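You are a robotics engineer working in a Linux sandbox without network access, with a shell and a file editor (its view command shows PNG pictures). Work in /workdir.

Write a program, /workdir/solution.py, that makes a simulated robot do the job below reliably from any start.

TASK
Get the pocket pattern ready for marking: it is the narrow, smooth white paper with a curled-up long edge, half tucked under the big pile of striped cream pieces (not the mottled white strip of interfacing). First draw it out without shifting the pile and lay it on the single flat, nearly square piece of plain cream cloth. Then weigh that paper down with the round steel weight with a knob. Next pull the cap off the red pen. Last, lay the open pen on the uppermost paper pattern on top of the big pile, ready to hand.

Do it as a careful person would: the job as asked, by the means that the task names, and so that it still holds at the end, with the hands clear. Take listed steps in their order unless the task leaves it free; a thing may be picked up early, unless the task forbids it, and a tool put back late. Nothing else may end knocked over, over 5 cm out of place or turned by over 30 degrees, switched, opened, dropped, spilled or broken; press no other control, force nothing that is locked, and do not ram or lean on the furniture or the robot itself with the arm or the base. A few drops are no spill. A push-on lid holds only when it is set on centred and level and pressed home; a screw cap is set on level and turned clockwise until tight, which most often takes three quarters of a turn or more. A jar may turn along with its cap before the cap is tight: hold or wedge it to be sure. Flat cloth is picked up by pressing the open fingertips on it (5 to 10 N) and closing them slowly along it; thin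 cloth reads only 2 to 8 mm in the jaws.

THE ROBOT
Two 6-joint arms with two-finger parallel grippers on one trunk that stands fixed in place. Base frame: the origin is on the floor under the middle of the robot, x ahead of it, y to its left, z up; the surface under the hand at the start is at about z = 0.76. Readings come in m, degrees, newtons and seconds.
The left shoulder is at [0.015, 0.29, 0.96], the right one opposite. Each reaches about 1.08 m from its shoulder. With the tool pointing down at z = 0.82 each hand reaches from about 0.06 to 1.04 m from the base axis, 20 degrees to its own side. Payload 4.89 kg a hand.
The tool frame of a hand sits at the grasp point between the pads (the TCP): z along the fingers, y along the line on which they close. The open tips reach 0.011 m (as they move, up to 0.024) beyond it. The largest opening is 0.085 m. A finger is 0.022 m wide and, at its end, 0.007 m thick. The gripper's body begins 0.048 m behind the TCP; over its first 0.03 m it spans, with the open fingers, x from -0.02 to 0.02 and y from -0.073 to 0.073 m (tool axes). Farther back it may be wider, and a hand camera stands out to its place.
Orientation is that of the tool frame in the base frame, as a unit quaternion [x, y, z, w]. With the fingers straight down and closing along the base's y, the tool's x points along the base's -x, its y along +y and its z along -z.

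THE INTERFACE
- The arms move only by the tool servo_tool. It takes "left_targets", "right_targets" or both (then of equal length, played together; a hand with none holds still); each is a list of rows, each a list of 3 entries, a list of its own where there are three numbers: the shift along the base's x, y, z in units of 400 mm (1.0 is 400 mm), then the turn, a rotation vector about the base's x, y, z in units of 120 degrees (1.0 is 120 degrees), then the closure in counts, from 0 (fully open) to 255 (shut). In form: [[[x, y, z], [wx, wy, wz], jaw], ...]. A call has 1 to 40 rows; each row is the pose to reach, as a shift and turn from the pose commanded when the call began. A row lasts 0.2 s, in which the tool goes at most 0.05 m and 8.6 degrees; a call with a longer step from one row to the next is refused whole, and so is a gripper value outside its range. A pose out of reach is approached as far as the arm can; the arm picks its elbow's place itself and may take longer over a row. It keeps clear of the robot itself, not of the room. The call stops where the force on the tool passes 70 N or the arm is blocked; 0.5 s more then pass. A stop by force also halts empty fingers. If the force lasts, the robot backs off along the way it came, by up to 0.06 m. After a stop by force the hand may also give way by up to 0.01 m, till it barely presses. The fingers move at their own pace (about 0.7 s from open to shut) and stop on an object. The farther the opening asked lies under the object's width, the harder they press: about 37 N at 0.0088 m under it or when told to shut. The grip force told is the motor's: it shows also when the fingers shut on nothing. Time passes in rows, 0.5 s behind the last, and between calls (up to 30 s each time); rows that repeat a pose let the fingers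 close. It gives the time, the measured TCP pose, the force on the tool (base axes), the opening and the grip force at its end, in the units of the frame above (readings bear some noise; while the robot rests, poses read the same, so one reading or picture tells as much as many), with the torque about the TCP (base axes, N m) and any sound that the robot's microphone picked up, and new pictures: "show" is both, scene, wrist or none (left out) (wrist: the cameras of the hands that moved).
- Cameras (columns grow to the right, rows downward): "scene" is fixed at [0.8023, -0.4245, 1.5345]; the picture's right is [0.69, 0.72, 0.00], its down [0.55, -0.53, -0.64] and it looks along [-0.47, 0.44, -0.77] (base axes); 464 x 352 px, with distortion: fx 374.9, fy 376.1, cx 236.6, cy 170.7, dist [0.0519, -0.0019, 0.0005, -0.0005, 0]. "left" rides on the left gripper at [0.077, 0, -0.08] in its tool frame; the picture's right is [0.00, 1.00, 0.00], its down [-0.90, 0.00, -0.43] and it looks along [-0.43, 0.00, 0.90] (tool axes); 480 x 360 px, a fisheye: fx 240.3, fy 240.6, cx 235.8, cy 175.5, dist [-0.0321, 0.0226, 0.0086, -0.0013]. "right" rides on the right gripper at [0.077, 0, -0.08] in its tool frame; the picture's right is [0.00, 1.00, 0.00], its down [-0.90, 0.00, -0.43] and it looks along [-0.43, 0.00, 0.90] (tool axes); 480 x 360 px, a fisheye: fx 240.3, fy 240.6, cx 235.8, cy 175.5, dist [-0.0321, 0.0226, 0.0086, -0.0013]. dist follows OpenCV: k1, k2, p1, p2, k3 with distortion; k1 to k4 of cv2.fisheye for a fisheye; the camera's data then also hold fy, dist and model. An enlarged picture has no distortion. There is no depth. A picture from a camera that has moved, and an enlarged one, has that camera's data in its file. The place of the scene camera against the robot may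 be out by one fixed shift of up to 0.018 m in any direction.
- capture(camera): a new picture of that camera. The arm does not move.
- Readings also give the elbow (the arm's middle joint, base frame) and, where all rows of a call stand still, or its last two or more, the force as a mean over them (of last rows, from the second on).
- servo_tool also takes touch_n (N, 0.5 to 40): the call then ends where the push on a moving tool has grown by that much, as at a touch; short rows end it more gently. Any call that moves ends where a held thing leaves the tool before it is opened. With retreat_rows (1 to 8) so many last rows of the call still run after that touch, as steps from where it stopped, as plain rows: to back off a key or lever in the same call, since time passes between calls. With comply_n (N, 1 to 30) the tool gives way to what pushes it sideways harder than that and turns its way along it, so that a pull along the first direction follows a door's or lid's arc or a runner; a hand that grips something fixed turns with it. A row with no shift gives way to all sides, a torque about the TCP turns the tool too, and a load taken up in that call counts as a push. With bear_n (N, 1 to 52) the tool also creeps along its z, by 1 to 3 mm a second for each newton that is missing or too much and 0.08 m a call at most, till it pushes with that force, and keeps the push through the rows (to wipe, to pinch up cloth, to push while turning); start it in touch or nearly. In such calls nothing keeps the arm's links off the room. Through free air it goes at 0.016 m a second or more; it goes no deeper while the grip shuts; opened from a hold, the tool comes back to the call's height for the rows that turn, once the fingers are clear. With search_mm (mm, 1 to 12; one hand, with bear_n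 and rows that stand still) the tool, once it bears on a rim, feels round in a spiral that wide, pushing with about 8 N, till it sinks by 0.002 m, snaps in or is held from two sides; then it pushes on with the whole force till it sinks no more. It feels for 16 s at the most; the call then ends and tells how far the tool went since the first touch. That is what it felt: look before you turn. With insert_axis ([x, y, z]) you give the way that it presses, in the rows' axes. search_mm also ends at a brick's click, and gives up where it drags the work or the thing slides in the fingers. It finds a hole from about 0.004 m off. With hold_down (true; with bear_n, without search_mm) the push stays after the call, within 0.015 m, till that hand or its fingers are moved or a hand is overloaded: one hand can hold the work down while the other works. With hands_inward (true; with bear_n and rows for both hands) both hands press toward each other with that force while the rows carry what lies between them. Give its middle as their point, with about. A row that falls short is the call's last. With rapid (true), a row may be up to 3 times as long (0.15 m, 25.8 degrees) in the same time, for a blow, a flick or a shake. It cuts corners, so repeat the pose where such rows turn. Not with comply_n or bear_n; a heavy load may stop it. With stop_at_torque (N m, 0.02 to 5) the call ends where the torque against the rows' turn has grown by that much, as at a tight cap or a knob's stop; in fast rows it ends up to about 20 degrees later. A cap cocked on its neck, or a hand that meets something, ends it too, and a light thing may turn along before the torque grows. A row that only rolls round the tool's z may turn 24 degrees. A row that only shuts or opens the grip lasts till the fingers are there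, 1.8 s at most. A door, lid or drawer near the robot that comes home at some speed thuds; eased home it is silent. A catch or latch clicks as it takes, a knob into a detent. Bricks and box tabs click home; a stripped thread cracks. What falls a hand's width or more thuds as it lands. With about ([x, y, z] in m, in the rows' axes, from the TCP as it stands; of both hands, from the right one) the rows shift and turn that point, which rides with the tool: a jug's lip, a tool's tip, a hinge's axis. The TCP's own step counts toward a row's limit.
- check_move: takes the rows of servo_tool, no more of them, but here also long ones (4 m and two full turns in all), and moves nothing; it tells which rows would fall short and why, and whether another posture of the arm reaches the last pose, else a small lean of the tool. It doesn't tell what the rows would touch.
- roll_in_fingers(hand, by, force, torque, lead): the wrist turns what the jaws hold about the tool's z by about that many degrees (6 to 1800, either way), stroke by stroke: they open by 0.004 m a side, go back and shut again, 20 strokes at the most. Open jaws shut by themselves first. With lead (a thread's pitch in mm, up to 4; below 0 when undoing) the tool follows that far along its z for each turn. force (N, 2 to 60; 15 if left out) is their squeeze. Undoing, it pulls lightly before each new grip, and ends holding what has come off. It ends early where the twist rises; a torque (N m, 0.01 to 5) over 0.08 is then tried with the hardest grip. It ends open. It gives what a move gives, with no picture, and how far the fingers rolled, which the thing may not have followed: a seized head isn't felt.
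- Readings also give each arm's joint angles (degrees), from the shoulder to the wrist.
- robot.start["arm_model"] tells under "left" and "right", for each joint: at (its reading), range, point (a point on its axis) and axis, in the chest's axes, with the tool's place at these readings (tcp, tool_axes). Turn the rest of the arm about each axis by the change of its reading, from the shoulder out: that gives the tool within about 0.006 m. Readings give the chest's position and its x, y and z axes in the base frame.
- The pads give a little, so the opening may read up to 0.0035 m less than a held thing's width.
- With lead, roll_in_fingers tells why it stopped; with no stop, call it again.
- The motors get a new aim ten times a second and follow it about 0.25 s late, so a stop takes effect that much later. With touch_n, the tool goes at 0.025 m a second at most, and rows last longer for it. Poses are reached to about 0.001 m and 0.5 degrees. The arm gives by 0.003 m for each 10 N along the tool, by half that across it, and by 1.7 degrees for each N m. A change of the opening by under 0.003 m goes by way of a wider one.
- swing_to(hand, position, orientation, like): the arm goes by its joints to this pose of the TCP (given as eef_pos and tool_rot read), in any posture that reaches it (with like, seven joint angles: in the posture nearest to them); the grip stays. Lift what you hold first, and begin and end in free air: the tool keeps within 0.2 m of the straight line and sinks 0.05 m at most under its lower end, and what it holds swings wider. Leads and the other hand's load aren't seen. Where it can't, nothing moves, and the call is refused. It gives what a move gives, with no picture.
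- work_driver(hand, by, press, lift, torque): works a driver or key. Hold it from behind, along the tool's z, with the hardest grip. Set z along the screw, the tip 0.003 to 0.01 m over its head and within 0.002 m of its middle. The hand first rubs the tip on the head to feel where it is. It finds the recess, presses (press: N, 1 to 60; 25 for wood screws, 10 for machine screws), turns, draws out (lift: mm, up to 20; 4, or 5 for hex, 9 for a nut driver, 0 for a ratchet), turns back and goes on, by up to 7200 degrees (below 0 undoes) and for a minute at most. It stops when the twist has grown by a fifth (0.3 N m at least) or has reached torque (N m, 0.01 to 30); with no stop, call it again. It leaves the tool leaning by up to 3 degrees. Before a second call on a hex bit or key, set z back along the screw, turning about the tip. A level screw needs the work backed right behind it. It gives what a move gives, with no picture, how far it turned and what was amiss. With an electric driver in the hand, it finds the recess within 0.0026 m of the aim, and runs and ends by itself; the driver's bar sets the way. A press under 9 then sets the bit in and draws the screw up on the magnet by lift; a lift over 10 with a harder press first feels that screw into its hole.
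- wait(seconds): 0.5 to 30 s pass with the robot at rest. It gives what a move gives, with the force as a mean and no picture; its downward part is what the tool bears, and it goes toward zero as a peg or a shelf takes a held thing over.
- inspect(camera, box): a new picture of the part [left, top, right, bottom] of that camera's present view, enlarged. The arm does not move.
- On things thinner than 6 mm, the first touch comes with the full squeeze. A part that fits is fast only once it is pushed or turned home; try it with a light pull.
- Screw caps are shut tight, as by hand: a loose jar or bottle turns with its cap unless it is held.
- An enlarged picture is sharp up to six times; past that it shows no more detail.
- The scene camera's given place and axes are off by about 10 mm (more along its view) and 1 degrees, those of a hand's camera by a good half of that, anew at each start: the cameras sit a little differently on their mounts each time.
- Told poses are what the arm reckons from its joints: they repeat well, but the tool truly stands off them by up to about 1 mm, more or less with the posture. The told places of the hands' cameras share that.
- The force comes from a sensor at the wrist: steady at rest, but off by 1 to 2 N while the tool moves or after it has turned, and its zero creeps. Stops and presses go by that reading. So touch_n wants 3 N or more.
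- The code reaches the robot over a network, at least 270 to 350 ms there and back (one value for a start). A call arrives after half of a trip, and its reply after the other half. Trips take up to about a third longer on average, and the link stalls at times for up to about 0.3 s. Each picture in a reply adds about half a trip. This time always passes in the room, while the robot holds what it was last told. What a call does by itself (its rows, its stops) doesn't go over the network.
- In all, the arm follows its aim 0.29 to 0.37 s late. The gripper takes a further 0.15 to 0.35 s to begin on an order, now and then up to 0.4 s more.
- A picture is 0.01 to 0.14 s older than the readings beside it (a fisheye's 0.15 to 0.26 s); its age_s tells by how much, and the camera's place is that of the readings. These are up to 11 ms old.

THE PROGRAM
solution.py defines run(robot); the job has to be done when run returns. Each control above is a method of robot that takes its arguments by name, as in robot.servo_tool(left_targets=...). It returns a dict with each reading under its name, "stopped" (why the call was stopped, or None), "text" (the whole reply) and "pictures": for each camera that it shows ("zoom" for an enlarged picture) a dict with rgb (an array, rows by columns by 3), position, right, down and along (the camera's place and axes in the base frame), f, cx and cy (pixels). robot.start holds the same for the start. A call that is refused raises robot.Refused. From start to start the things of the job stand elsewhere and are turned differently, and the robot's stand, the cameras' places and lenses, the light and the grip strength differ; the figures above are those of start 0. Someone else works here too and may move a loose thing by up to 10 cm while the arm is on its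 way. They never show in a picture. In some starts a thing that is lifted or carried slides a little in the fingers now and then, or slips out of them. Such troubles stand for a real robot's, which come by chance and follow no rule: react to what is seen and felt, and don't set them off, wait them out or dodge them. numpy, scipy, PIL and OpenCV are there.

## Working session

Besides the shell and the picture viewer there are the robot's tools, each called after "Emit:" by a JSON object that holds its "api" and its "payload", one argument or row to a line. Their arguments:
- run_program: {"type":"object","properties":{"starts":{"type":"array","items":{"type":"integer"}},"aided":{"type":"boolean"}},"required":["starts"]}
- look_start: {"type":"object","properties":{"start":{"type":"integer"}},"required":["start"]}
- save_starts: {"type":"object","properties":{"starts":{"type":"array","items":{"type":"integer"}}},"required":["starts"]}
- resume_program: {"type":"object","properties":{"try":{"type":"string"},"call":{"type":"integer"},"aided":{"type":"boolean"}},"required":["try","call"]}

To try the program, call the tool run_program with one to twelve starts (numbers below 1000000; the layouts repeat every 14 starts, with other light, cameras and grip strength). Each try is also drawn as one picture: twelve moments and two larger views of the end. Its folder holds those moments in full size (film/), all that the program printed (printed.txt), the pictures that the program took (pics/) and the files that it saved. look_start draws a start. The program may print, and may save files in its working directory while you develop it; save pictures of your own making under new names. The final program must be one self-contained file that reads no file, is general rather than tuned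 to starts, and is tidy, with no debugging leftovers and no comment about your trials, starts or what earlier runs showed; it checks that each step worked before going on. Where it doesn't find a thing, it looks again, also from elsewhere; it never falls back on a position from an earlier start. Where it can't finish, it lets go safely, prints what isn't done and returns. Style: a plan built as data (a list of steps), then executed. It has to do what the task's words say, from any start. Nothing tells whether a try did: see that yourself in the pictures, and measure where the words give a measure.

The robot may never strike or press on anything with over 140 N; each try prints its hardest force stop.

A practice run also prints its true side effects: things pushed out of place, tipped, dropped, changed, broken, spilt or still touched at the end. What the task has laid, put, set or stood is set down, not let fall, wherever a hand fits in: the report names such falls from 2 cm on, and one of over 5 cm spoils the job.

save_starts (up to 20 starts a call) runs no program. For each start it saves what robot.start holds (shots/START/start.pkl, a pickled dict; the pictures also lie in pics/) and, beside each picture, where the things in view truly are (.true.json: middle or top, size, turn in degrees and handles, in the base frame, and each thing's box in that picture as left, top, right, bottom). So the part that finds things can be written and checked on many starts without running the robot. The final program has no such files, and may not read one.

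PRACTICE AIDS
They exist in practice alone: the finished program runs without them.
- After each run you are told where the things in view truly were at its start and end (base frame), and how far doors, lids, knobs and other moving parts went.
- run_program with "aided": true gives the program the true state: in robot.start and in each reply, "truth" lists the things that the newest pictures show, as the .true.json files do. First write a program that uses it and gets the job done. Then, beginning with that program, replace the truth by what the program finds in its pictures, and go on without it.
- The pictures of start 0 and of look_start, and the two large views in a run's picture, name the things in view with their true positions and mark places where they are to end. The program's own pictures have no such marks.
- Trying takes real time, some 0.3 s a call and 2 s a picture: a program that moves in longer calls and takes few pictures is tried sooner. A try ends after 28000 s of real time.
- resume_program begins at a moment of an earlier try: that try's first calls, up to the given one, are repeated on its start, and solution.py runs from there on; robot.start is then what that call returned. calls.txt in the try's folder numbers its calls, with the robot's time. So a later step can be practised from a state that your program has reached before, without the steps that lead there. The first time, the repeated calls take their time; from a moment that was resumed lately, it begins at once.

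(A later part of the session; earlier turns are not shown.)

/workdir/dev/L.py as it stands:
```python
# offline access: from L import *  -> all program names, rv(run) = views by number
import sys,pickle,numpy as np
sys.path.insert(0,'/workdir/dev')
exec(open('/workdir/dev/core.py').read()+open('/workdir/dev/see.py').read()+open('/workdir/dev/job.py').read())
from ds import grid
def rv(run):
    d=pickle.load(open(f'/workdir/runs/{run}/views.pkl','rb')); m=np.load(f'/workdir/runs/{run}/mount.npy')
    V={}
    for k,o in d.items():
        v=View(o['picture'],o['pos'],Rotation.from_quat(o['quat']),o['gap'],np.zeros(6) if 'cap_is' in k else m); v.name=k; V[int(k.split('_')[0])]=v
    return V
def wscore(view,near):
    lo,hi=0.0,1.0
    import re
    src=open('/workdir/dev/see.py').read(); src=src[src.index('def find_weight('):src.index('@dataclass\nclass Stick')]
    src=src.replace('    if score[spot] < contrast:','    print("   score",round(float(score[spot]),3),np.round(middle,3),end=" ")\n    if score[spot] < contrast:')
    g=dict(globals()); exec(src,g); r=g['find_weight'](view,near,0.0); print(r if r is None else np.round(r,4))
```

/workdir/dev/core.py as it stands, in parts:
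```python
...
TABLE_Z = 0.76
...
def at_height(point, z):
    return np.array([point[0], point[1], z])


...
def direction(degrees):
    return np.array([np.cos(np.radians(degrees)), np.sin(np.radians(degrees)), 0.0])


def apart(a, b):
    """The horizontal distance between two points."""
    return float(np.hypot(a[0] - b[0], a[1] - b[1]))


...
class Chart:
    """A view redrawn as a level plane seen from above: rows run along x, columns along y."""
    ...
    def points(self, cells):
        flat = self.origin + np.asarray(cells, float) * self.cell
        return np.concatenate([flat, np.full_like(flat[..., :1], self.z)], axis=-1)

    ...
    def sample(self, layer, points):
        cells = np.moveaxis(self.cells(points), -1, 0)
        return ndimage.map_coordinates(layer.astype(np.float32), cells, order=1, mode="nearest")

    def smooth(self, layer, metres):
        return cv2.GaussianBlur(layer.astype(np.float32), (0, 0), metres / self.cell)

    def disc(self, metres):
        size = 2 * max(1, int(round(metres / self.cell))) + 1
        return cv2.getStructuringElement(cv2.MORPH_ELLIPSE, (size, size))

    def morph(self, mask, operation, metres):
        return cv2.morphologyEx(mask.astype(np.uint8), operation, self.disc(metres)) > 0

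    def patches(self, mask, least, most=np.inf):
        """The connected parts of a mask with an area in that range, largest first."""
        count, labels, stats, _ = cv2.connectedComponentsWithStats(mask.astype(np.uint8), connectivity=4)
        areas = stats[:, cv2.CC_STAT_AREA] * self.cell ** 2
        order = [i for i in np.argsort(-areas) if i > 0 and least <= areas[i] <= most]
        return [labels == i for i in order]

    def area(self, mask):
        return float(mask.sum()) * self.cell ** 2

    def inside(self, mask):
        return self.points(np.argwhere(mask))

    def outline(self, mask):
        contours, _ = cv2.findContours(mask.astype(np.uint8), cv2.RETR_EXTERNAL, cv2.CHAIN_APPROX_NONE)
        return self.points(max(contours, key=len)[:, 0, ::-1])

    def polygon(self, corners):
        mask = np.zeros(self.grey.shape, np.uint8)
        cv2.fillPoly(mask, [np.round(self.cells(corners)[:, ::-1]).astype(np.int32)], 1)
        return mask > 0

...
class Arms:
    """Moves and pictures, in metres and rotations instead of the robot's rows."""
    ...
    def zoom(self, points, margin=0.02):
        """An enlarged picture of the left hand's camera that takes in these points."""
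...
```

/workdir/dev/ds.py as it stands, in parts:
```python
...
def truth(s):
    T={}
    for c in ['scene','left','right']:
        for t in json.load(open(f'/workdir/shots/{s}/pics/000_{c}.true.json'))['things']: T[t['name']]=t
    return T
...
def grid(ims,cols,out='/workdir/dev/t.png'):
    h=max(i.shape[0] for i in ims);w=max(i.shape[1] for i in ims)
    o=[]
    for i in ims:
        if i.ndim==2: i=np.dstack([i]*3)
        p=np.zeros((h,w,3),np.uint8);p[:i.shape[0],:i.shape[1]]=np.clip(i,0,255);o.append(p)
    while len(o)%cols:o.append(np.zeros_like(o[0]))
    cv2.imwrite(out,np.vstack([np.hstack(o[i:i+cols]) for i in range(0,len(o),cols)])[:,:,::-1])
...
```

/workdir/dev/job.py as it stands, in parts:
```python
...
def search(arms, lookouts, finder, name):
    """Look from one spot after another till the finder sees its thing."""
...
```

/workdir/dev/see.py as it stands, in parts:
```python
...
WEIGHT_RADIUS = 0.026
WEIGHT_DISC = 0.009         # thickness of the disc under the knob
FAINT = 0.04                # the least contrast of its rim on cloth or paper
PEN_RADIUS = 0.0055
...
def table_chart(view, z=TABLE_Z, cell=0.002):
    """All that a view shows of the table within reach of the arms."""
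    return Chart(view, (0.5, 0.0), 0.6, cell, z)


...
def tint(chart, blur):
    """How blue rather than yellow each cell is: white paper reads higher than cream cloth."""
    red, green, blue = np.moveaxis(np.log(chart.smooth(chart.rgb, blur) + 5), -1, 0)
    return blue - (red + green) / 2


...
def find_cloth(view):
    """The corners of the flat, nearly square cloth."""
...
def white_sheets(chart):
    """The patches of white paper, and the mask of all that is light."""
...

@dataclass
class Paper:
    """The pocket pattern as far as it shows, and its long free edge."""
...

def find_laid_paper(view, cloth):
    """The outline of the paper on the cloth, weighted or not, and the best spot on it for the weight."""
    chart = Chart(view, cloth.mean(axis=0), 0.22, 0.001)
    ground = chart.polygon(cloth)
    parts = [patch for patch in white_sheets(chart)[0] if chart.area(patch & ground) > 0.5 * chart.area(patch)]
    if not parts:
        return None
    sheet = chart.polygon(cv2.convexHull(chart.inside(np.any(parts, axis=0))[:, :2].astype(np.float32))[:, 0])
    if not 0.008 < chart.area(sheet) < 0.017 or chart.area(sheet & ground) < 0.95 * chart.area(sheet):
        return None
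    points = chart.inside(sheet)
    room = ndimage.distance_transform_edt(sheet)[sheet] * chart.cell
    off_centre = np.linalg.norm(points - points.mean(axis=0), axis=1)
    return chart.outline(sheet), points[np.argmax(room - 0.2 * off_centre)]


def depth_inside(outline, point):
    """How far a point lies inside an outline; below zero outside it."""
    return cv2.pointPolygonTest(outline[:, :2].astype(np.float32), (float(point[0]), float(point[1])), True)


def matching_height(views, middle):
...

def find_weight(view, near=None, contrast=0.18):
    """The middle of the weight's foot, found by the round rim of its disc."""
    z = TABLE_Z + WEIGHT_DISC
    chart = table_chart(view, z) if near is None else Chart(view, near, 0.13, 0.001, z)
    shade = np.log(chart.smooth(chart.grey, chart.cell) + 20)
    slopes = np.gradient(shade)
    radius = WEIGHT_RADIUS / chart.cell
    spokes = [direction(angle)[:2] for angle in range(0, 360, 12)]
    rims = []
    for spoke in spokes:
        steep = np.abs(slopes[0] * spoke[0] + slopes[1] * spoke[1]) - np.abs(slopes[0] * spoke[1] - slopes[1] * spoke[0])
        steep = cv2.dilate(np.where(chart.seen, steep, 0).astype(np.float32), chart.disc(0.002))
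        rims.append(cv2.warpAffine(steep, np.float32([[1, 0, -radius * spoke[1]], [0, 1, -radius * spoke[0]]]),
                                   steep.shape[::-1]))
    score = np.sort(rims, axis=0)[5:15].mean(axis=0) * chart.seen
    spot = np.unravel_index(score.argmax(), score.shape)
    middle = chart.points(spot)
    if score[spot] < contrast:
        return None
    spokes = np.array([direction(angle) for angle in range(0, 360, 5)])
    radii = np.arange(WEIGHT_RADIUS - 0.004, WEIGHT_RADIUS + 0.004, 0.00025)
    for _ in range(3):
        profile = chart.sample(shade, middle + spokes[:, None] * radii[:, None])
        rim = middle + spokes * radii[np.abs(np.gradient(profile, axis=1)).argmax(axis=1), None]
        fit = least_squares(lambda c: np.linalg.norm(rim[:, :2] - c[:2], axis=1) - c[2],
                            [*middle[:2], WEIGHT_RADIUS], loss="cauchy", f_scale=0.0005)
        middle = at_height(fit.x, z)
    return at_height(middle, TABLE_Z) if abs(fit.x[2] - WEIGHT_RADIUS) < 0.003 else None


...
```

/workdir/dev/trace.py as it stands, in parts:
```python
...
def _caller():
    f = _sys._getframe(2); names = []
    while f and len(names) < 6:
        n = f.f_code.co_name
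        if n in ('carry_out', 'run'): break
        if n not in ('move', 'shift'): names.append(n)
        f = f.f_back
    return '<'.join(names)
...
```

```bash
cd /workdir
sed -i "s/if n not in ('move', 'shift'):/if n not in ('move', 'shift', 'attempt'):/" dev/trace.py
f(){ sed -n "/#### step $2/,/#### step $3/p" runs/$1/log.txt | sed 's/[<-]attempt//g' | cut -c1-${4:-210}; }
echo 212; f 014_start212 3 4 260| grep -v 'travel\|can_reach' | head -50; echo; echo 206; f 014_start206 3 4 | grep 'view\|->' | grep -v can_reach| head -16; echo; echo 201;  f 014_start201 3 4 260 | grep 'carry\|->'; echo 208; sed 's/[<-]attempt//g' runs/014_start208/log.txt | grep 'view\|->' | cut -c1-160| sed -n '9,40p'
```

```text
212
#### step 3 weigh the paper down after call 32
[62.2] view 10_look-sight_weight-weigh_down
    find_weight -> [0.3055, -0.204, 0.76]
[63.9] reach<weigh_down left p=[0.3055, -0.2041, 0.817] F=[1.5, 2.1, -2.9] gap=0.0441 gf=0.0  
[65.7] ease_onto<weigh_down left p=[0.3054, -0.2044, 0.797] F=[0.1, 0.1, 0.2] gap=0.0441 gf=0.1  
[67.9] grip<weigh_down left p=[0.3054, -0.2044, 0.7971] F=[0.4, -0.4, 0.1] gap=0.0155 gf=34.6  
[69.7] carry<weigh_down left p=[0.3052, -0.2039, 0.8164] F=[0.6, 0.3, -2.3] gap=0.0155 gf=34.7  
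[73.3] carry<weigh_down left p=[0.3727, 0.0576, 0.817] F=[0.3, -1.3, 0.0] gap=0.0 gf=28.2 stopped in row 14 (left hand): the held thing left the tool; the commanded pose is now the measured one 
[75.1] grip<let_go left p=[0.3718, 0.0561, 0.8164] F=[0.5, 0.4, -0.7] gap=0.0141 gf=0.2  
[76.9] rise<let_go left p=[0.3718, 0.0559, 0.8602] F=[-0.2, 0.0, -0.7] gap=0.0141 gf=0.0  
== weigh_down -> False
[79.3] view 11_zoom-view_cloth-paper_is_weighted
    find_cloth -> [[0.276, 0.3456, 0.76], [0.2809, 0.0643, 0.76], [0.5219, 0.0685, 0.76], [0.517, 0.3497, 0.76]]
    find_laid_paper -> ['<435>', [0.415, 0.224, 0.76]]
    find_weight -> None
    find_weight -> None
== paper_is_weighted -> False
[82.2] view 12_look-search-sight_weight-weigh_down
    find_weight -> [0.3452, -0.0471, 0.76]
[86.1] view 13_look-sight_weight-weigh_down
    find_weight -> [0.3462, -0.0462, 0.76]
[87.9] reach<weigh_down left p=[0.3457, -0.0461, 0.8166] F=[0.8, 0.4, 0.4] gap=0.0441 gf=0.0  
[89.7] ease_onto<weigh_down left p=[0.3467, -0.0463, 0.7974] F=[0.7, -0.1, -0.6] gap=0.0441 gf=0.1  
[91.5] grip<weigh_down left p=[0.3467, -0.0463, 0.7974] F=[0.4, -0.1, -0.4] gap=0.0155 gf=34.7  
[93.3] carry<weigh_down left p=[0.3467, -0.0461, 0.8162] F=[0.2, -0.8, -1.4] gap=0.0 gf=28.4  
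[95.2] grip<let_go left p=[0.3467, -0.0461, 0.8162] F=[0.4, -0.4, -1.3] gap=0.0141 gf=0.1  
[97.0] rise<let_go left p=[0.3466, -0.0461, 0.8603] F=[0.4, -0.3, -1.4] gap=0.0141 gf=0.1  
== weigh_down -> False
[99.6] view 14_zoom-view_cloth-paper_is_weighted
    find_cloth -> [[0.276, 0.3455, 0.76], [0.2809, 0.0644, 0.76], [0.5218, 0.0686, 0.76], [0.5169, 0.3497, 0.76]]
    find_laid_paper -> ['<432>', [0.4149, 0.2251, 0.76]]
    find_weight -> None
    find_weight -> None
== paper_is_weighted -> False
[102.5] view 15_look-search-sight_weight-weigh_down
    find_weight -> [0.3435, -0.0469, 0.76]
[106.5] view 16_look-sight_weight-weigh_down
    find_weight -> [0.3446, -0.0468, 0.76]
[108.2] reach<weigh_down left p=[0.3449, -0.046, 0.8167] F=[0.3, -0.2, -0.9] gap=0.0447 gf=0.0  
[110.0] ease_onto<weigh_down left p=[0.3443, -0.0471, 0.7976] F=[-0.2, 0.4, 0.4] gap=0.0447 gf=0.1  
[111.9] grip<weigh_down left p=[0.3442, -0.0471, 0.7976] F=[0.0, 0.2, 0.2] gap=0.0151 gf=35.3  
[113.7] carry<weigh_down left p=[0.3446, -0.0468, 0.8152] F=[0.2, -0.2, -2.5] gap=0.0151 gf=35.1  
[116.8] carry<weigh_down left p=[0.3993, 0.163, 0.8168] F=[0.3, 0.0, -0.4] gap=0.0 gf=28.4 stopped in row 12 (left hand): the held thing left the tool; the commanded pose is now the measured one 
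[118.4] grip<let_go left p=[0.3991, 0.1623, 0.8168] F=[-0.1, -0.3, -0.1] gap=0.0141 gf=0.1  
[120.2] rise<let_go left p=[0.3991, 0.1622, 0.8602] F=[-0.2, 0.3, -0.6] gap=0.0141 gf=0.0  
== weigh_down -> False
[122.1] view 17_zoom-view_cloth-paper_is_weighted
    find_cloth -> [[0.2759, 0.3454, 0.76], [0.2806, 0.0613, 0.76], [0.5217, 0.0653, 0.76], [0.517, 0.3494, 0.76]]
    find_laid_paper -> ['<433>', [0.4148, 0.2253, 0.76]]
    find_weight -> None

206
[61.1] view 10_look-sight_weight-weigh_down
    find_weight -> [0.3258, -0.0857, 0.76]
== weigh_down -> True
[79.0] rise<travel<hover<view_cloth<paper_is_weighted left p=[0.453, 0.219, 0.8597] F=[0.3, -0.3, -0.2] gap=0.0441 gf=0.1  
[80.9] travel<hover<view_cloth<paper_is_weighted left p=[0.4839, 0.2071, 0.9596] F=[1.4, 0.6, -0.2] gap=0.0851 gf=0.0  
[80.9] view 11_zoom-view_cloth-paper_is_weighted
    find_cloth -> [[0.3241, 0.3453, 0.76], [0.3296, 0.0647, 0.76], [0.5705, 0.0694, 0.76], [0.565, 0.35, 0.76]]
    find_laid_paper -> None
    find_weight -> None
    find_weight -> [0.454, 0.2182, 0.76]
== paper_is_weighted -> False
[83.7] view 12_look-sight_weight-weigh_down
    find_weight -> None
    find_weight -> [0.4535, 0.2166, 0.76]
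== weigh_down -> True
[98.3] rise<travel<hover<view_cloth<paper_is_weighted left p=[0.453, 0.2192, 0.8596] F=[1.1, -0.1, -0.6] gap=0.0435 gf=0.2  

201
    find_weight -> [0.313, 0.0554, 0.76]
[68.8] carry<weigh_down left p=[0.3126, 0.0557, 0.8164] F=[-0.1, -0.2, -0.4] gap=0.0 gf=19.9  
== weigh_down -> False
    find_cloth -> [[0.227, 0.117, 0.76], [0.467, 0.117, 0.76], [0.467, 0.396, 0.76], [0.227, 0.396, 0.76]]
    find_laid_paper -> ['<440>', [0.347, 0.2695, 0.76]]
    find_weight -> None
    find_weight -> None
== paper_is_weighted -> False
    find_weight -> [0.3119, 0.0547, 0.76]
    find_weight -> [0.3131, 0.055, 0.76]
[88.7] carry<weigh_down left p=[0.313, 0.0545, 0.8159] F=[-0.2, 0.4, -3.0] gap=0.0156 gf=24.5  
[92.0] carry<weigh_down left p=[0.3458, 0.2745, 0.8157] F=[0.1, -0.1, -3.1] gap=0.0156 gf=24.7  
== weigh_down -> True
    find_cloth -> [[0.227, 0.117, 0.76], [0.467, 0.117, 0.76], [0.467, 0.396, 0.76], [0.227, 0.396, 0.76]]
    find_laid_paper -> ['<434>', [0.347, 0.2705, 0.76]]
    find_weight -> None
    find_weight -> [0.3478, 0.2727, 0.76]
== paper_is_weighted -> True
208
    red_sticks -> [{'middle': [0.3556, -0.075, 0.7655], 'along': [-0.0371, -0.9993, -0.0], 'length': 0.1473}]
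== calibrate -> True
[14.9] view 04_look-search-study_pile
[14.9] view 05_zoom-pattern_in-search-study_pile
    find_top_pattern -> ['<310>', [0.5433, -0.2163, 0.78]]
    find_paper -> {'outline': '<260>', 'start': [0.647, -0.0752, 0.764], 'end': [0.485, -0.0716, 0.764]}
[18.3] view 06_zoom-study_pile
    matching_height -> 0.784
    find_top_pattern -> ['<297>', [0.5436, -0.2149, 0.784]]
== study_pile -> True
[21.2] view 07_zoom-measure_paper-lay_paper
[24.0] view 08_zoom-measure_paper-lay_paper
    find_paper -> {'outline': '<572>', 'start': [0.6487, -0.0753, 0.764], 'end': [0.4842, -0.0716, 0.764]}
    find_paper -> {'outline': '<581>', 'start': [0.6508, -0.0725, 0.764], 'end': [0.4842, -0.076, 0.764]}
    edge_in_space -> {'outline': '<572>', 'start': [0.4848, -0.0713, 0.7678], 'end': [0.6504, -0.0749, 0.7615]}
== lay_paper -> True
[53.9] rise<travel<hover<view_cloth<paper_is_laid left p=[0.4128, 0.3171, 0.86] F=[-1.9, 4.0, -1.9] gap=0.0117 gf=0.0  
[57.6] travel<hover<view_cloth<paper_is_laid left p=[0.3851, 0.2577, 0.96] F=[1.3, 0.8, -2.0] gap=0.0853 gf=0.1  
[57.6] view 09_zoom-view_cloth-paper_is_laid
    find_cloth -> [[0.227, 0.117, 0.76], [0.467, 0.117, 0.76], [0.467, 0.396, 0.76], [0.227, 0.396, 0.76]]
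    find_laid_paper -> None
== paper_is_laid -> False
[61.2] view 10_look-search-measure_paper-lay_paper
    find_paper -> None
[61.2] view 11_zoom-paper_in-search-measure_paper-lay_paper
    find_paper -> None
[64.7] view 12_look-search-measure_paper-lay_paper
    find_paper -> None
[64.7] view 13_zoom-paper_in-search-measure_paper-lay_paper
    find_paper -> None
[69.1] view 14_look-search-measure_paper-lay_paper
    find_paper -> None
```

```bash
cd /workdir && grep ' view ' runs/014_start212/log.txt | sed -n '18,24p' | cut -c1-70; cd dev && python3 - <<'EOF'
from L import *
A=rv('014_start212'); B=rv('014_start206'); C=rv('014_start208')
ims=[]
for v in (A[17],A[18],B[11],B[12],C[9]):
    im=v.rgb; sc=min(480/im.shape[1],400/im.shape[0]); ims.append(cv2.resize(im,None,fx=sc,fy=sc,interpolation=cv2.INTER_AREA))
for v in (B[11],C[9],A[17]):
    c=find_cloth(v); ch=Chart(v,c.mean(0),0.2,0.001); t=tint(ch,0.0015); ims.append(np.clip((t+0.1)*1200,0,255))
    print(v.name,[round(ch.area(p),4) for p in white_sheets(ch)[0]], ch.rgb[200,200], ch.rgb[130,130])
grid(ims,3)
EOF
```

```text
[122.1] view 17_zoom-view_cloth-paper_is_weighted-attempt-attempt
[125.0] view 18_look-search-sight_weight-weigh_down-attempt-attempt
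[128.6] view 19_look-search-sight_weight-weigh_down-attempt-attempt
[133.2] view 20_look-search-sight_weight-weigh_down-attempt-attempt
[137.1] view 21_look-search-sight_weight-weigh_down-attempt-attempt
[140.7] view 22_look-search-sight_weight-weigh_down-attempt-attempt
[144.8] view 23_zoom-view_cloth-paper_is_weighted-attempt-attempt
11_zoom-view_cloth-paper_is_weighted-attempt-attempt [0.0094] [170.41406 171.4375  181.6875 ] [247.25 237.25 224.25]
09_zoom-view_cloth-paper_is_laid-attempt-attempt [] [254.80469 254.16406 254.     ] [255.      250.03125 223.03125]
17_zoom-view_cloth-paper_is_weighted-attempt-attempt [0.0097] [255.     254.     254.4248] [253.93945 235.9668  207.9668 ]
```

View /workdir/dev/t.png

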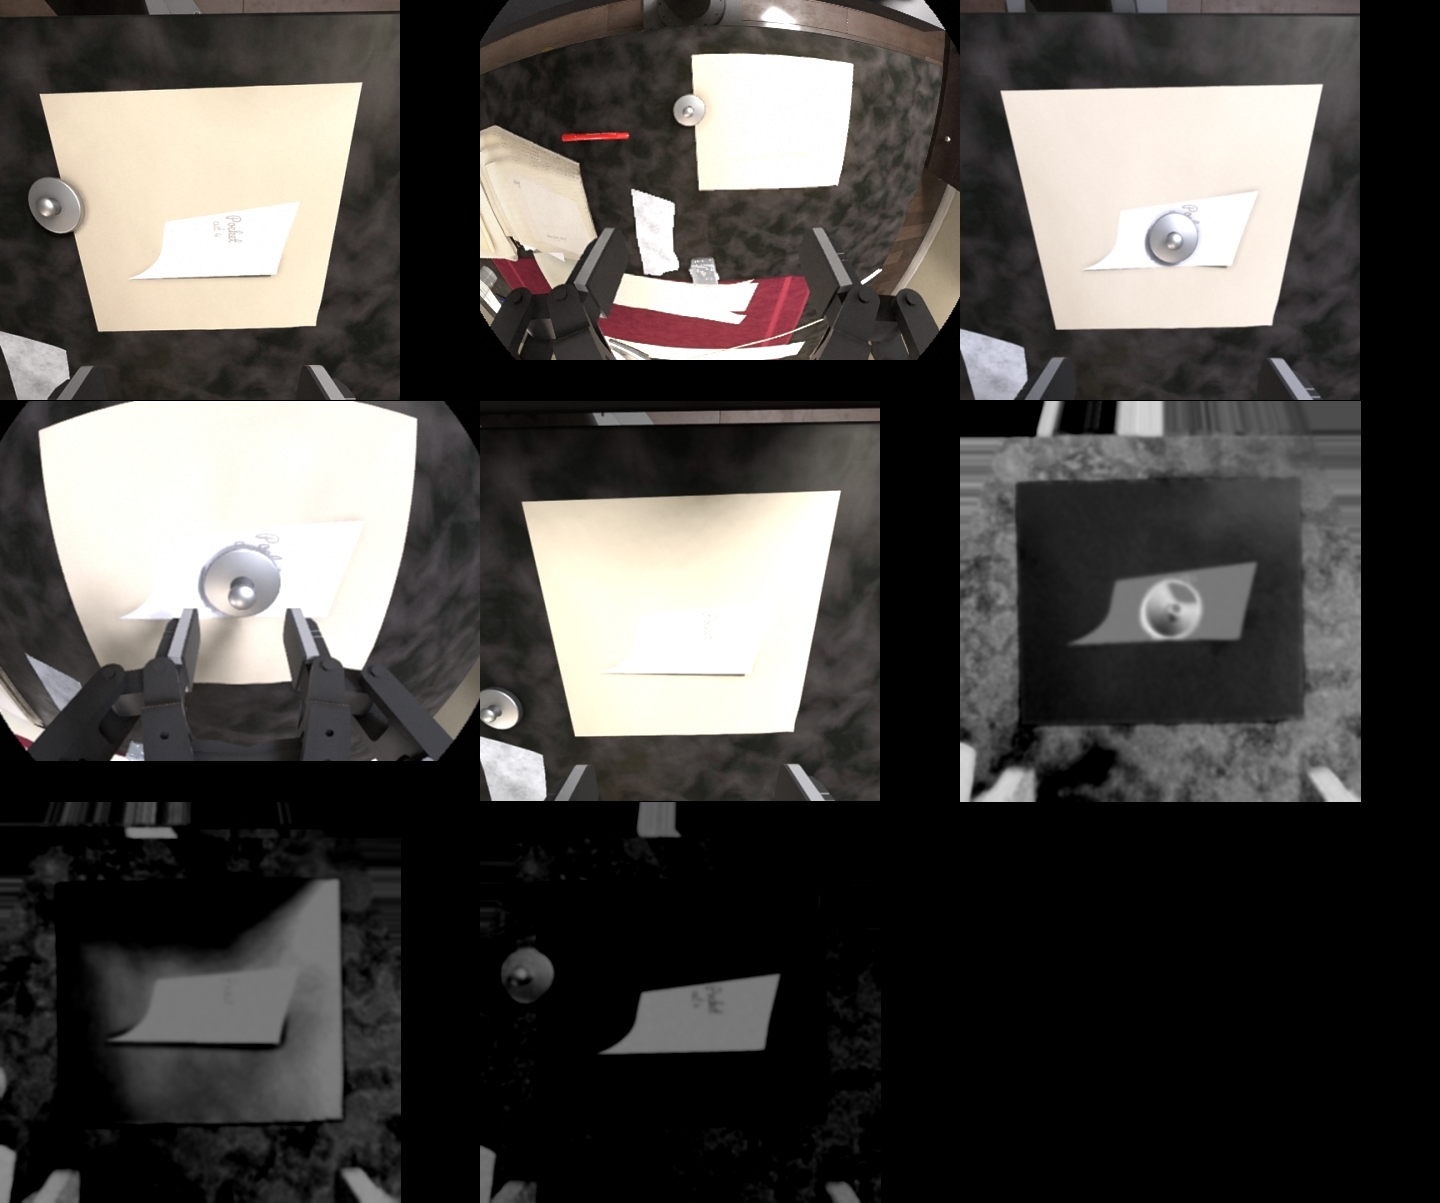

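```bash
cd /workdir/dev && python3 - <<'EOF'
from L import *
for run in ('014_start208','014_start212','014_start206','014_start200'):
    V=rv(run)
    print(run,' '.join(f"{n}{'z' if 'zoom' in v.name else 'w'}:{v.rgb.mean():.0f}/{np.median(v.rgb):.0f}/{(v.rgb.min(2)>250).mean():.2f}" for n,v in list(V.items())[:19]))
EOF
cd /workdir; cat > dev/p2.py <<'EOF'

def run(robot):
    robot.start["pictures"] = robot.capture(camera="left")["pictures"]; arms = Arms(robot)
    import pickle
    c = np.array([[0.227, 0.117, 0.76], [0.467, 0.117, 0.76], [0.467, 0.396, 0.76], [0.227, 0.396, 0.76]]); m = c.mean(0)
    V = {}
    for k, sc in enumerate((1.15, 1.0, 0.85, 0.7, 0.5)):
        v = arms.zoom(m + (c - m) * sc, 0.0)
        V[f'{k:02d}_z{sc}'] = dict(picture=v.picture, pos=v.tool_pos, quat=v.tool_rot.as_quat(), gap=v.gap)
        print(sc, v.rgb.mean(), np.median(v.rgb), (v.rgb.min(2) > 250).mean())
    pickle.dump(V, open('views.pkl', 'wb'))
EOF
cat dev/core.py dev/p2.py > solution.py; sed -n '29,34p' runs/014_start208/calls.txt
```

```text
014_start208 0w:113/66/0.15 1z:134/75/0.00 2z:95/48/0.00 3z:118/63/0.06 4w:131/106/0.07 5z:91/39/0.01 6z:167/192/0.02 7z:163/209/0.04 8z:155/195/0.05 9z:132/78/0.11 10w:120/87/0.02 11z:86/36/0.00 12w:125/87/0.07 13z:121/137/0.01 14w:110/63/0.09 15z:117/56/0.04 16w:105/59/0.09 17z:117/128/0.00 18w:93/63/0.05
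014_start212 0w:118/78/0.17 1z:117/77/0.00 2z:105/56/0.00 3z:120/62/0.00 4w:118/71/0.05 5z:76/38/0.00 6z:153/169/0.00 7z:137/170/0.00 8z:149/186/0.00 9z:125/69/0.05 10w:69/49/0.03 11z:131/74/0.05 12w:113/72/0.16 13w:70/41/0.02 14z:126/70/0.05 15w:109/68/0.13 16w:77/48/0.10 17z:127/74/0.05 18w:108/67/0.12
014_start206 0w:107/68/0.14 1z:134/86/0.00 2z:107/59/0.00 3z:124/68/0.00 4w:116/64/0.04 5z:83/48/0.02 6z:148/165/0.00 7z:145/180/0.01 8z:154/194/0.01 9z:119/73/0.00 10w:76/56/0.06 11z:131/82/0.04 12w:151/156/0.13 13z:131/82/0.04 14w:147/149/0.06 15z:138/90/0.11 16w:150/155/0.07 17z:133/84/0.04 18w:146/150/0.05
014_start200 0w:90/50/0.00 1z:99/64/0.00 2z:73/37/0.00 3z:91/46/0.00 4w:110/64/0.00 5z:60/28/0.00 6z:132/146/0.00 7z:122/156/0.00 8z:113/140/0.00 9z:100/57/0.00 10w:55/36/0.00 11z:100/57/0.00 12w:67/42/0.00 13z:52/43/0.00 14w:51/38/0.00 15w:51/42/0.00 16w:71/37/0.00 17w:55/39/0.00 18w:115/134/0.00
29 52.0 s servo_tool
30 53.9 s servo_tool
31 57.6 s servo_tool
32 57.9 s inspect
33 61.2 s servo_tool
34 61.6 s capture
```

Emit:
{"api": "resume_program", "payload": {
  "try": "014_start208",
  "call": 32
}}

```text
start 208: the program ran to its end; ended at 61 s after 6 calls; force stops 0; side effects: none; picture: runs/015_start208/film.png
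truly, at the start (base frame, m): pocket pattern middle [0.549, -0.103, 0.761], its own corners [[0.603, -0.134, 0.76], [0.656, -0.075, 0.762], [0.486, -0.071, 0.768], [0.463, -0.144, 0.76]], 100% lying open; pressing cloth middle [0.347, 0.257, 0.76], its own corners [[0.47, 0.12, 0.76], [0.464, 0.399, 0.76], [0.225, 0.395, 0.761], [0.23, 0.115, 0.761]], 100% lying open; pattern weight middle [0.428, 0.037, 0.775], turned -126.0 degrees; red fabric pen middle [0.357, -0.067, 0.766], turned -180.0 degrees; sleeve head pattern middle [0.545, -0.216, 0.783], its own corners [[0.614, -0.295, 0.783], [0.651, -0.132, 0.783], [0.488, -0.139, 0.783], [0.424, -0.298, 0.783]], 100% lying open; pin box lid middle [0.683, 0.124, 0.79], turned to -0.0 degrees (shut 0.0, open 175.0); pin box middle [0.683, 0.124, 0.773], turned -173.0 degrees; sleeve vent pattern middle [0.521, -0.268, 0.783], its own corners [[0.614, -0.326, 0.783], [0.623, -0.204, 0.783], [0.439, -0.208, 0.783], [0.414, -0.336, 0.783]], 100% lying open; interfacing strip middle [0.593, 0.02, 0.761], its own corners [[0.709, -0.031, 0.764], [0.69, 0.058, 0.76], [0.498, 0.072, 0.762], [0.466, -0.013, 0.761]], 100% lying open; folded top sleeve middle [0.522, -0.281, 0.782], its own corners [[0.651, -0.123, 0.777], [0.662, -0.128, 0.78], [0.435, -0.113, 0.781], [0.429, -0.113, 0.778]], 54% lying open; collar pattern middle [0.616, -0.273, 0.777], its own corners [[0.662, -0.306, 0.777], [0.685, -0.258, 0.777], [0.565, -0.225, 0.777], [0.552, -0.302, 0.777]], 100% lying open; folded side panel middle [0.513, -0.299, 0.777], its own corners [[0.661, -0.129, 0.772], [0.671, -0.134, 0.775], [0.427, -0.119, 0.775], [0.421, -0.119, 0.773]], 54% lying open; folded front panel middle [0.5, -0.314, 0.772], its own corners [[0.674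, -0.129, 0.767], [0.684, -0.134, 0.769], [0.422, -0.119, 0.77], [0.416, -0.118, 0.767]], 53% lying open; folded back panel middle [0.498, -0.311, 0.763], its own corners [[0.686, -0.132, 0.761], [0.696, -0.136, 0.764], [0.416, -0.122, 0.764], [0.41, -0.121, 0.761]], 55% lying open; cuff pattern middle [0.607, -0.385, 0.76], its own corners [[0.689, -0.433, 0.76], [0.67, -0.338, 0.76], [0.532, -0.339, 0.76], [0.538, -0.428, 0.76]], 100% lying open; pen cap middle [0.355, -0.125, 0.766], turned 180.0 degrees
truly, at the end (base frame, m): pocket pattern middle [0.355, 0.269, 0.762], its own corners [[0.325, 0.214, 0.761], [0.385, 0.163, 0.763], [0.386, 0.333, 0.769], [0.312, 0.354, 0.761]], 100% lying open; pressing cloth middle [0.347, 0.257, 0.76], its own corners [[0.47, 0.12, 0.76], [0.464, 0.399, 0.76], [0.225, 0.395, 0.761], [0.23, 0.115, 0.761]], 100% lying open; pattern weight middle [0.428, 0.037, 0.775], turned -126.0 degrees; red fabric pen middle [0.357, -0.067, 0.766], turned -180.0 degrees; sleeve head pattern middle [0.545, -0.216, 0.783], its own corners [[0.614, -0.295, 0.783], [0.651, -0.132, 0.783], [0.488, -0.139, 0.783], [0.424, -0.298, 0.783]], 100% lying open; folded pocket bag middle [0.58, -0.567, 0.803], its own corners [[0.48, -0.639, 0.798], [0.482, -0.628, 0.8], [0.684, -0.626, 0.81], [0.683, -0.637, 0.808]], 54% lying open; folded suiting middle [0.585, -0.568, 0.789], its own corners [[0.396, -0.474, 0.776], [0.392, -0.477, 0.786], [0.415, -0.671, 0.791], [0.425, -0.67, 0.783]], 52% lying open; folded lining middle [0.583, -0.592, 0.77], its own corners [[0.387, -0.491, 0.765], [0.397, -0.494, 0.773], [0.393, -0.691, 0.774], [0.383, -0.691, 0.765]], 54% lying open; pin box lid middle [0.683, 0.124, 0.79], turned to -0.0 degrees (shut 0.0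, open 175.0); cuff pattern middle [0.607, -0.385, 0.76], its own corners [[0.689, -0.433, 0.76], [0.67, -0.338, 0.76], [0.532, -0.339, 0.76], [0.538, -0.428, 0.76]], 100% lying open; interfacing strip middle [0.593, 0.02, 0.761], its own corners [[0.709, -0.031, 0.764], [0.69, 0.058, 0.76], [0.498, 0.072, 0.762], [0.466, -0.013, 0.761]], 100% lying open; pin box middle [0.683, 0.124, 0.773], turned -173.0 degrees; lamp plug middle [0.228, -0.8, 0.801], turned 90.0 degrees; folded front panel middle [0.5, -0.314, 0.772], its own corners [[0.674, -0.129, 0.767], [0.684, -0.134, 0.769], [0.422, -0.119, 0.77], [0.416, -0.118, 0.767]], 53% lying open; folded back panel middle [0.498, -0.311, 0.763], its own corners [[0.686, -0.132, 0.761], [0.696, -0.136, 0.764], [0.416, -0.122, 0.764], [0.41, -0.121, 0.761]], 55% lying open; folded side panel middle [0.513, -0.299, 0.777], its own corners [[0.661, -0.129, 0.772], [0.671, -0.134, 0.775], [0.427, -0.119, 0.775], [0.421, -0.119, 0.773]], 54% lying open
truly, parts that move: pin box lid turns from 0 (shut) to 175 (open) degrees: -0 at the start, -0 to -0 on the way, -0 at the end
1.15 119.41429108796297 74.0 0.052161458333333334
1.0 132.7858420138889 172.0 0.012473958333333333
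0.85 158.07222366898148 174.0 0.0
0.7 184.87139178240741 184.0 4.340277777777778e-06
0.5 183.90415219907408 181.0 0.0
```

```bash
cd /workdir
cat > dev/w1.py <<'EOF'
from L import *
import re,glob,os
from ds import truth
def labelled():
    out=[]
    for run in sorted(glob.glob('/workdir/runs/01[24]_*')):
        name=os.path.basename(run); s=int(name.split('start')[1]); w=np.array(truth(s%14)['pattern weight']['centre']); w[2]=.76
        V=rv(name); lines=open(run+'/log.txt').read().splitlines(); held=False
        slips={'014_start212':[(0.3462,-0.0462),(0.3446,-0.0468),(0.370,0.060)],'014_start201':[(0.3131,0.055)]}.get(name,[])[:]
        for l in lines:
            if 'grip<weigh_down' in l and 'gap=0.04' in l:
                w=np.array(eval(re.search(r'p=(\[.*?\])',l).group(1))); w[2]=.76
            if 'grip<let_go' in l and slips: w=np.array([*slips.pop(0),.76])
            m=re.search(r' view (\d+)_',l)
            if m: out.append((name,V[int(m.group(1))],w.copy()))
    return out
def scoremap(chart,mode):
    g=chart.smooth(chart.grey, chart.cell)
    shade={'log':np.log(g+20),'lin':g/100,'l80':np.log(g+80)*2,'sq':np.sqrt(g)/5}[mode]
    slopes=np.gradient(shade); radius=WEIGHT_RADIUS/chart.cell; rims=[]
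    for spoke in [direction(a)[:2] for a in range(0,360,12)]:
        steep=np.abs(slopes[0]*spoke[0]+slopes[1]*spoke[1])-2*np.abs(slopes[0]*spoke[1]-slopes[1]*spoke[0])
        steep=cv2.dilate(np.where(chart.seen,steep,0).astype(np.float32),chart.disc(0.002))
        rims.append(cv2.warpAffine(steep,np.float32([[1,0,-radius*spoke[1]],[0,1,-radius*spoke[0]]]),steep.shape[::-1]))
    return np.sort(rims,axis=0)[4:14].mean(axis=0)*chart.seen
if __name__=='__main__':
    D=[d for d in labelled() if any(k in d[1].name for k in ('weigh','00_look','01_zoom','is_laid','04_look'))]
    print(len(D))
    for mode in ('log','lin','l80'):
        R={}
        for name,v,w in D:
            ch=Chart(v,(0.4,0.05),0.35,0.002,.769); sc=scoremap(ch,mode)
            d=np.linalg.norm(ch.points(np.moveaxis(np.indices(sc.shape),0,-1))[...,:2]-w[:2],axis=-1)
            vis=ch.seen[d<0.03].all()
            kind=('zoom' if 'zoom' in v.name else 'close' if v.position[2]<.95 else 'far')+('_cloth' if w[1]>.15 else '_edge' if '212' in name and w[1]>.05 else '')
            if vis: R.setdefault(kind,[]).append(sc[d<0.006].max())
            R.setdefault('false_'+kind.split('_')[0],[]).append(sc[d>0.02].max())
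        print(mode); 
        for k in sorted(R): print('  ',k,len(R[k]),np.round(np.quantile(R[k],[0,.1,.5,.9,1]),3))
EOF
cd dev; time python3 w1.py
```

```text
100
log
   false_close 18 [0.008 0.008 0.011 0.018 0.021]
   false_far 42 [0.007 0.011 0.017 0.024 0.028]
   false_zoom 40 [0.005 0.007 0.01  0.012 0.016]
   far 13 [0.267 0.286 0.303 0.369 0.389]
   far_edge 9 [0.045 0.045 0.063 0.098 0.103]
   zoom 1 [0.314 0.314 0.314 0.314 0.314]
   zoom_cloth 14 [0.036 0.044 0.055 0.074 0.079]
   zoom_edge 4 [0.113 0.113 0.114 0.116 0.116]
lin
   false_close 18 [0.005 0.006 0.008 0.013 0.016]
   false_far 42 [0.005 0.008 0.026 0.044 0.057]
   false_zoom 40 [0.003 0.005 0.008 0.012 0.016]
   far 13 [0.22  0.228 0.341 0.441 0.45 ]
   far_edge 9 [0.096 0.097 0.122 0.173 0.185]
   zoom 1 [0.249 0.249 0.249 0.249 0.249]
   zoom_cloth 14 [0.088 0.104 0.128 0.156 0.164]
   zoom_edge 4 [0.149 0.154 0.165 0.166 0.166]
l80
   false_close 18 [0.008 0.009 0.012 0.017 0.018]
   false_far 42 [0.007 0.011 0.021 0.035 0.042]
   false_zoom 40 [0.005 0.007 0.01  0.013 0.015]
   far 13 [0.305 0.319 0.385 0.471 0.499]
   far_edge 9 [0.07  0.07  0.093 0.139 0.148]
   zoom 1 [0.35 0.35 0.35 0.35 0.35]
   zoom_cloth 14 [0.057 0.07  0.087 0.114 0.122]
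   zoom_edge 4 [0.149 0.15  0.156 0.157 0.157]
real	0m41.867s
user	0m42.800s
sys	0m4.284s
```

```bash
cd /workdir && python3 - <<'EOF'
p='dev/see.py'; s=open(p).read()
old=s[s.index('def find_weight(view'):s.index('@dataclass\nclass Stick')]
new='''def roundness(chart, radius):
    """For each cell, how steep the weaker parts of a round rim about it are, in grey levels."""
    slopes = np.gradient(chart.smooth(chart.grey, chart.cell))
    rims = []
    for angle in range(0, 360, 12):
        x, y, _ = direction(angle)
        steep = np.abs(slopes[0] * x + slopes[1] * y) - 2 * np.abs(slopes[0] * y - slopes[1] * x)
        steep = cv2.dilate(np.where(chart.seen, steep, 0).astype(np.float32), chart.disc(0.002))
        shift = np.float32([[1, 0, -radius * y / chart.cell], [0, 1, -radius * x / chart.cell]])
        rims.append(cv2.warpAffine(steep, shift, steep.shape[::-1]))
    return np.sort(rims, axis=0)[4:14].mean(axis=0) * chart.seen


def find_weight(view):
    """The middle of the weight's foot, found by the round rim of its disc."""
    z = TABLE_Z + WEIGHT_DISC
    chart = table_chart(view, z)
    score = roundness(chart, WEIGHT_RADIUS)
    if score.max() < WEIGHT_RIM_CONTRAST:
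        return None
    middle = chart.points(np.unravel_index(score.argmax(), score.shape))
    chart = Chart(view, middle, 0.045, 0.0005, z)
    shade = chart.smooth(chart.grey, 0.001)
    spokes = np.array([direction(angle) for angle in range(0, 360, 5)])
    radii = np.arange(WEIGHT_RADIUS - 0.004, WEIGHT_RADIUS + 0.004, 0.00025)
    for _ in range(3):
        profile = chart.sample(shade, middle + spokes[:, None] * radii[:, None])
        rim = middle + spokes * radii[np.abs(np.gradient(profile, axis=1)).argmax(axis=1), None]
        fit = least_squares(lambda c: np.linalg.norm(rim[:, :2] - c[:2], axis=1) - c[2],
                            [*middle[:2], WEIGHT_RADIUS], loss="cauchy", f_scale=0.0005)
        middle = at_height(fit.x, z)
    return at_height(middle, TABLE_Z) if abs(fit.x[2] - WEIGHT_RADIUS) < 0.0035 else None


'''
s=s.replace(old,new)
s=s.replace("FAINT = 0.04                # the least contrast of its rim on cloth or paper","WEIGHT_RIM_CONTRAST = 6.0")
old=s[s.index('def find_laid_paper(view, cloth):'):s.index('def depth_inside(')]
new='''def find_laid_paper(view, cloth):
    """The outline of the paper on the cloth, weighted or not, and the best spot on it for the weight."""
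    chart = Chart(view, cloth.mean(axis=0), 0.2, 0.001)
    ground = chart.morph(chart.polygon(cloth) & chart.seen, cv2.MORPH_ERODE, 0.005)
    if chart.area(ground) < 0.03:
        return None
    shade = tint(chart, 0.0015)
    cream, white = np.quantile(shade[ground], [0.45, 1 - 0.005 / chart.area(ground)])
    parts = chart.patches(chart.morph(ground & (shade > (cream + white) / 2), cv2.MORPH_OPEN, 0.003), 0.0015)
    if white - cream < 0.025 or not parts:
        return None
    sheet = chart.polygon(cv2.convexHull(chart.inside(np.any(parts, axis=0))[:, :2].astype(np.float32))[:, 0])
    if not 0.0088 < chart.area(sheet) < 0.013:
        return None
    points = chart.inside(sheet)
    room = ndimage.distance_transform_edt(sheet)[sheet] * chart.cell
    off_centre = np.linalg.norm(points - points.mean(axis=0), axis=1)
    return chart.outline(sheet), points[np.argmax(room - 0.2 * off_centre)]


'''
s=s.replace(old,new); open(p,'w').write(s)
EOF
cd dev; cat > w2.py <<'EOF'
from w1 import *
bad=0
for name,v,w in labelled():
    if not any(k in v.name for k in ('weigh','00_look','01_zoom','paper_is_laid','04_look')): continue
    ch=table_chart(v,.769); sc=roundness(ch,WEIGHT_RADIUS); r=find_weight(v)
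    vis=ch.sample(ch.seen,w[None])[0]>.5
    e=None if r is None else apart(r,w)
    if (r is None and vis) or (r is not None and (e>0.003 or sc.max()<10)) or (r is None and sc.max()>4): print(name,v.name[:30],'vis',vis,'score',round(float(sc.max()),1),'err',e and round(e,4))
    if 'view_cloth' in v.name:
        c=find_cloth(v); p=find_laid_paper(v,c)
        print('      ',name,v.name[:3],p and (np.round(p[1][:2],3).tolist(),round(cv2.contourArea(p[0][:,:2].astype('f')),4)))
EOF
python3 w2.py; cp ../runs/014_start208/mount.npy ../runs/015_start208/; python3 - <<'EOF'
from L import *
c=np.array([[0.227, 0.117, 0.76], [0.467, 0.117, 0.76], [0.467, 0.396, 0.76], [0.227, 0.396, 0.76]])
for n,v in rv('015_start208').items():
    p=find_laid_paper(v,c); print(v.name,p and (np.round(p[1][:2],3).tolist(),round(cv2.contourArea(p[0][:,:2].astype('f')),4)))
EOF
```

```text
       012_start7 09_ ([0.351, 0.222], 0.0105)
       012_start7 11_ ([0.35, 0.226], 0.0103)
       012_start7 13_ ([0.351, 0.224], 0.0101)
       014_start200 09_ ([0.399, 0.276], 0.0102)
       014_start200 11_ ([0.399, 0.277], 0.0103)
       014_start201 09_ ([0.346, 0.275], 0.0103)
       014_start201 11_ ([0.347, 0.271], 0.0103)
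014_start201 14_zoom-view_cloth-paper_is_we vis True score 12.2 err 0.0036
       014_start201 14_ None
       014_start202 09_ ([0.406, 0.274], 0.0103)
014_start202 11_zoom-view_cloth-paper_is_we vis True score 16.4 err 0.0032
       014_start202 11_ ([0.408, 0.275], 0.0104)
       014_start204 09_ ([0.353, 0.274], 0.0102)
       014_start204 11_ ([0.353, 0.272], 0.0103)
       014_start206 09_ ([0.453, 0.221], 0.0104)
       014_start206 11_ ([0.453, 0.222], 0.0103)
       014_start206 13_ ([0.453, 0.221], 0.0104)
014_start206 15_zoom-view_cloth-paper_is_we vis True score 11.5 err 0.003
       014_start206 15_ None
014_start206 17_zoom-view_cloth-paper_is_we vis True score 12.7 err 0.0039
       014_start206 17_ ([0.455, 0.222], 0.0104)
014_start206 19_zoom-view_cloth-paper_is_we vis True score 8.8 err 0.0007
       014_start206 19_ None
014_start206 21_zoom-view_cloth-paper_is_we vis True score 9.9 err 0.003
       014_start206 21_ None
       014_start208 09_ None
       014_start208 20_ ([0.354, 0.272], 0.0104)
       014_start208 22_ ([0.353, 0.272], 0.0103)
014_start209 04_look-search-study_pile-atte vis True score 7.6 err 0.001
       014_start209 09_ ([0.451, 0.321], 0.0106)
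       014_start209 11_ ([0.45, 0.322], 0.0103)
       014_start212 09_ ([0.415, 0.225], 0.0104)
       014_start212 11_ ([0.415, 0.226], 0.0103)
       014_start212 14_ ([0.415, 0.225], 0.0104)
       014_start212 17_ ([0.415, 0.225], 0.0104)
014_start212 19_look-search-sight_weight-we vis True score 9.6 err 0.0015
014_start212 21_look-search-sight_weight-we vis True score 4.2 err None
014_start212 22_look-search-sight_weight-we vis True score 3.4 err None
       014_start212 23_ ([0.415, 0.225], 0.0103)
014_start212 27_look-search-sight_weight-we vis True score 4.5 err None
014_start212 28_look-search-sight_weight-we vis True score 3.0 err None
       014_start212 29_ ([0.415, 0.225], 0.0104)
014_start212 31_look-search-sight_weight-we vis True score 9.7 err 0.0016
014_start212 33_look-search-sight_weight-we vis True score 5.7 err None
014_start212 34_look-search-sight_weight-we vis True score 3.6 err None
       014_start212 35_ ([0.415, 0.225], 0.0104)
00_z1.15 ([0.354, 0.271], 0.0104)
01_z1.0 ([0.354, 0.271], 0.0103)
02_z0.85 ([0.354, 0.271], 0.0103)
03_z0.7 ([0.354, 0.271], 0.0103)
04_z0.5 None
```

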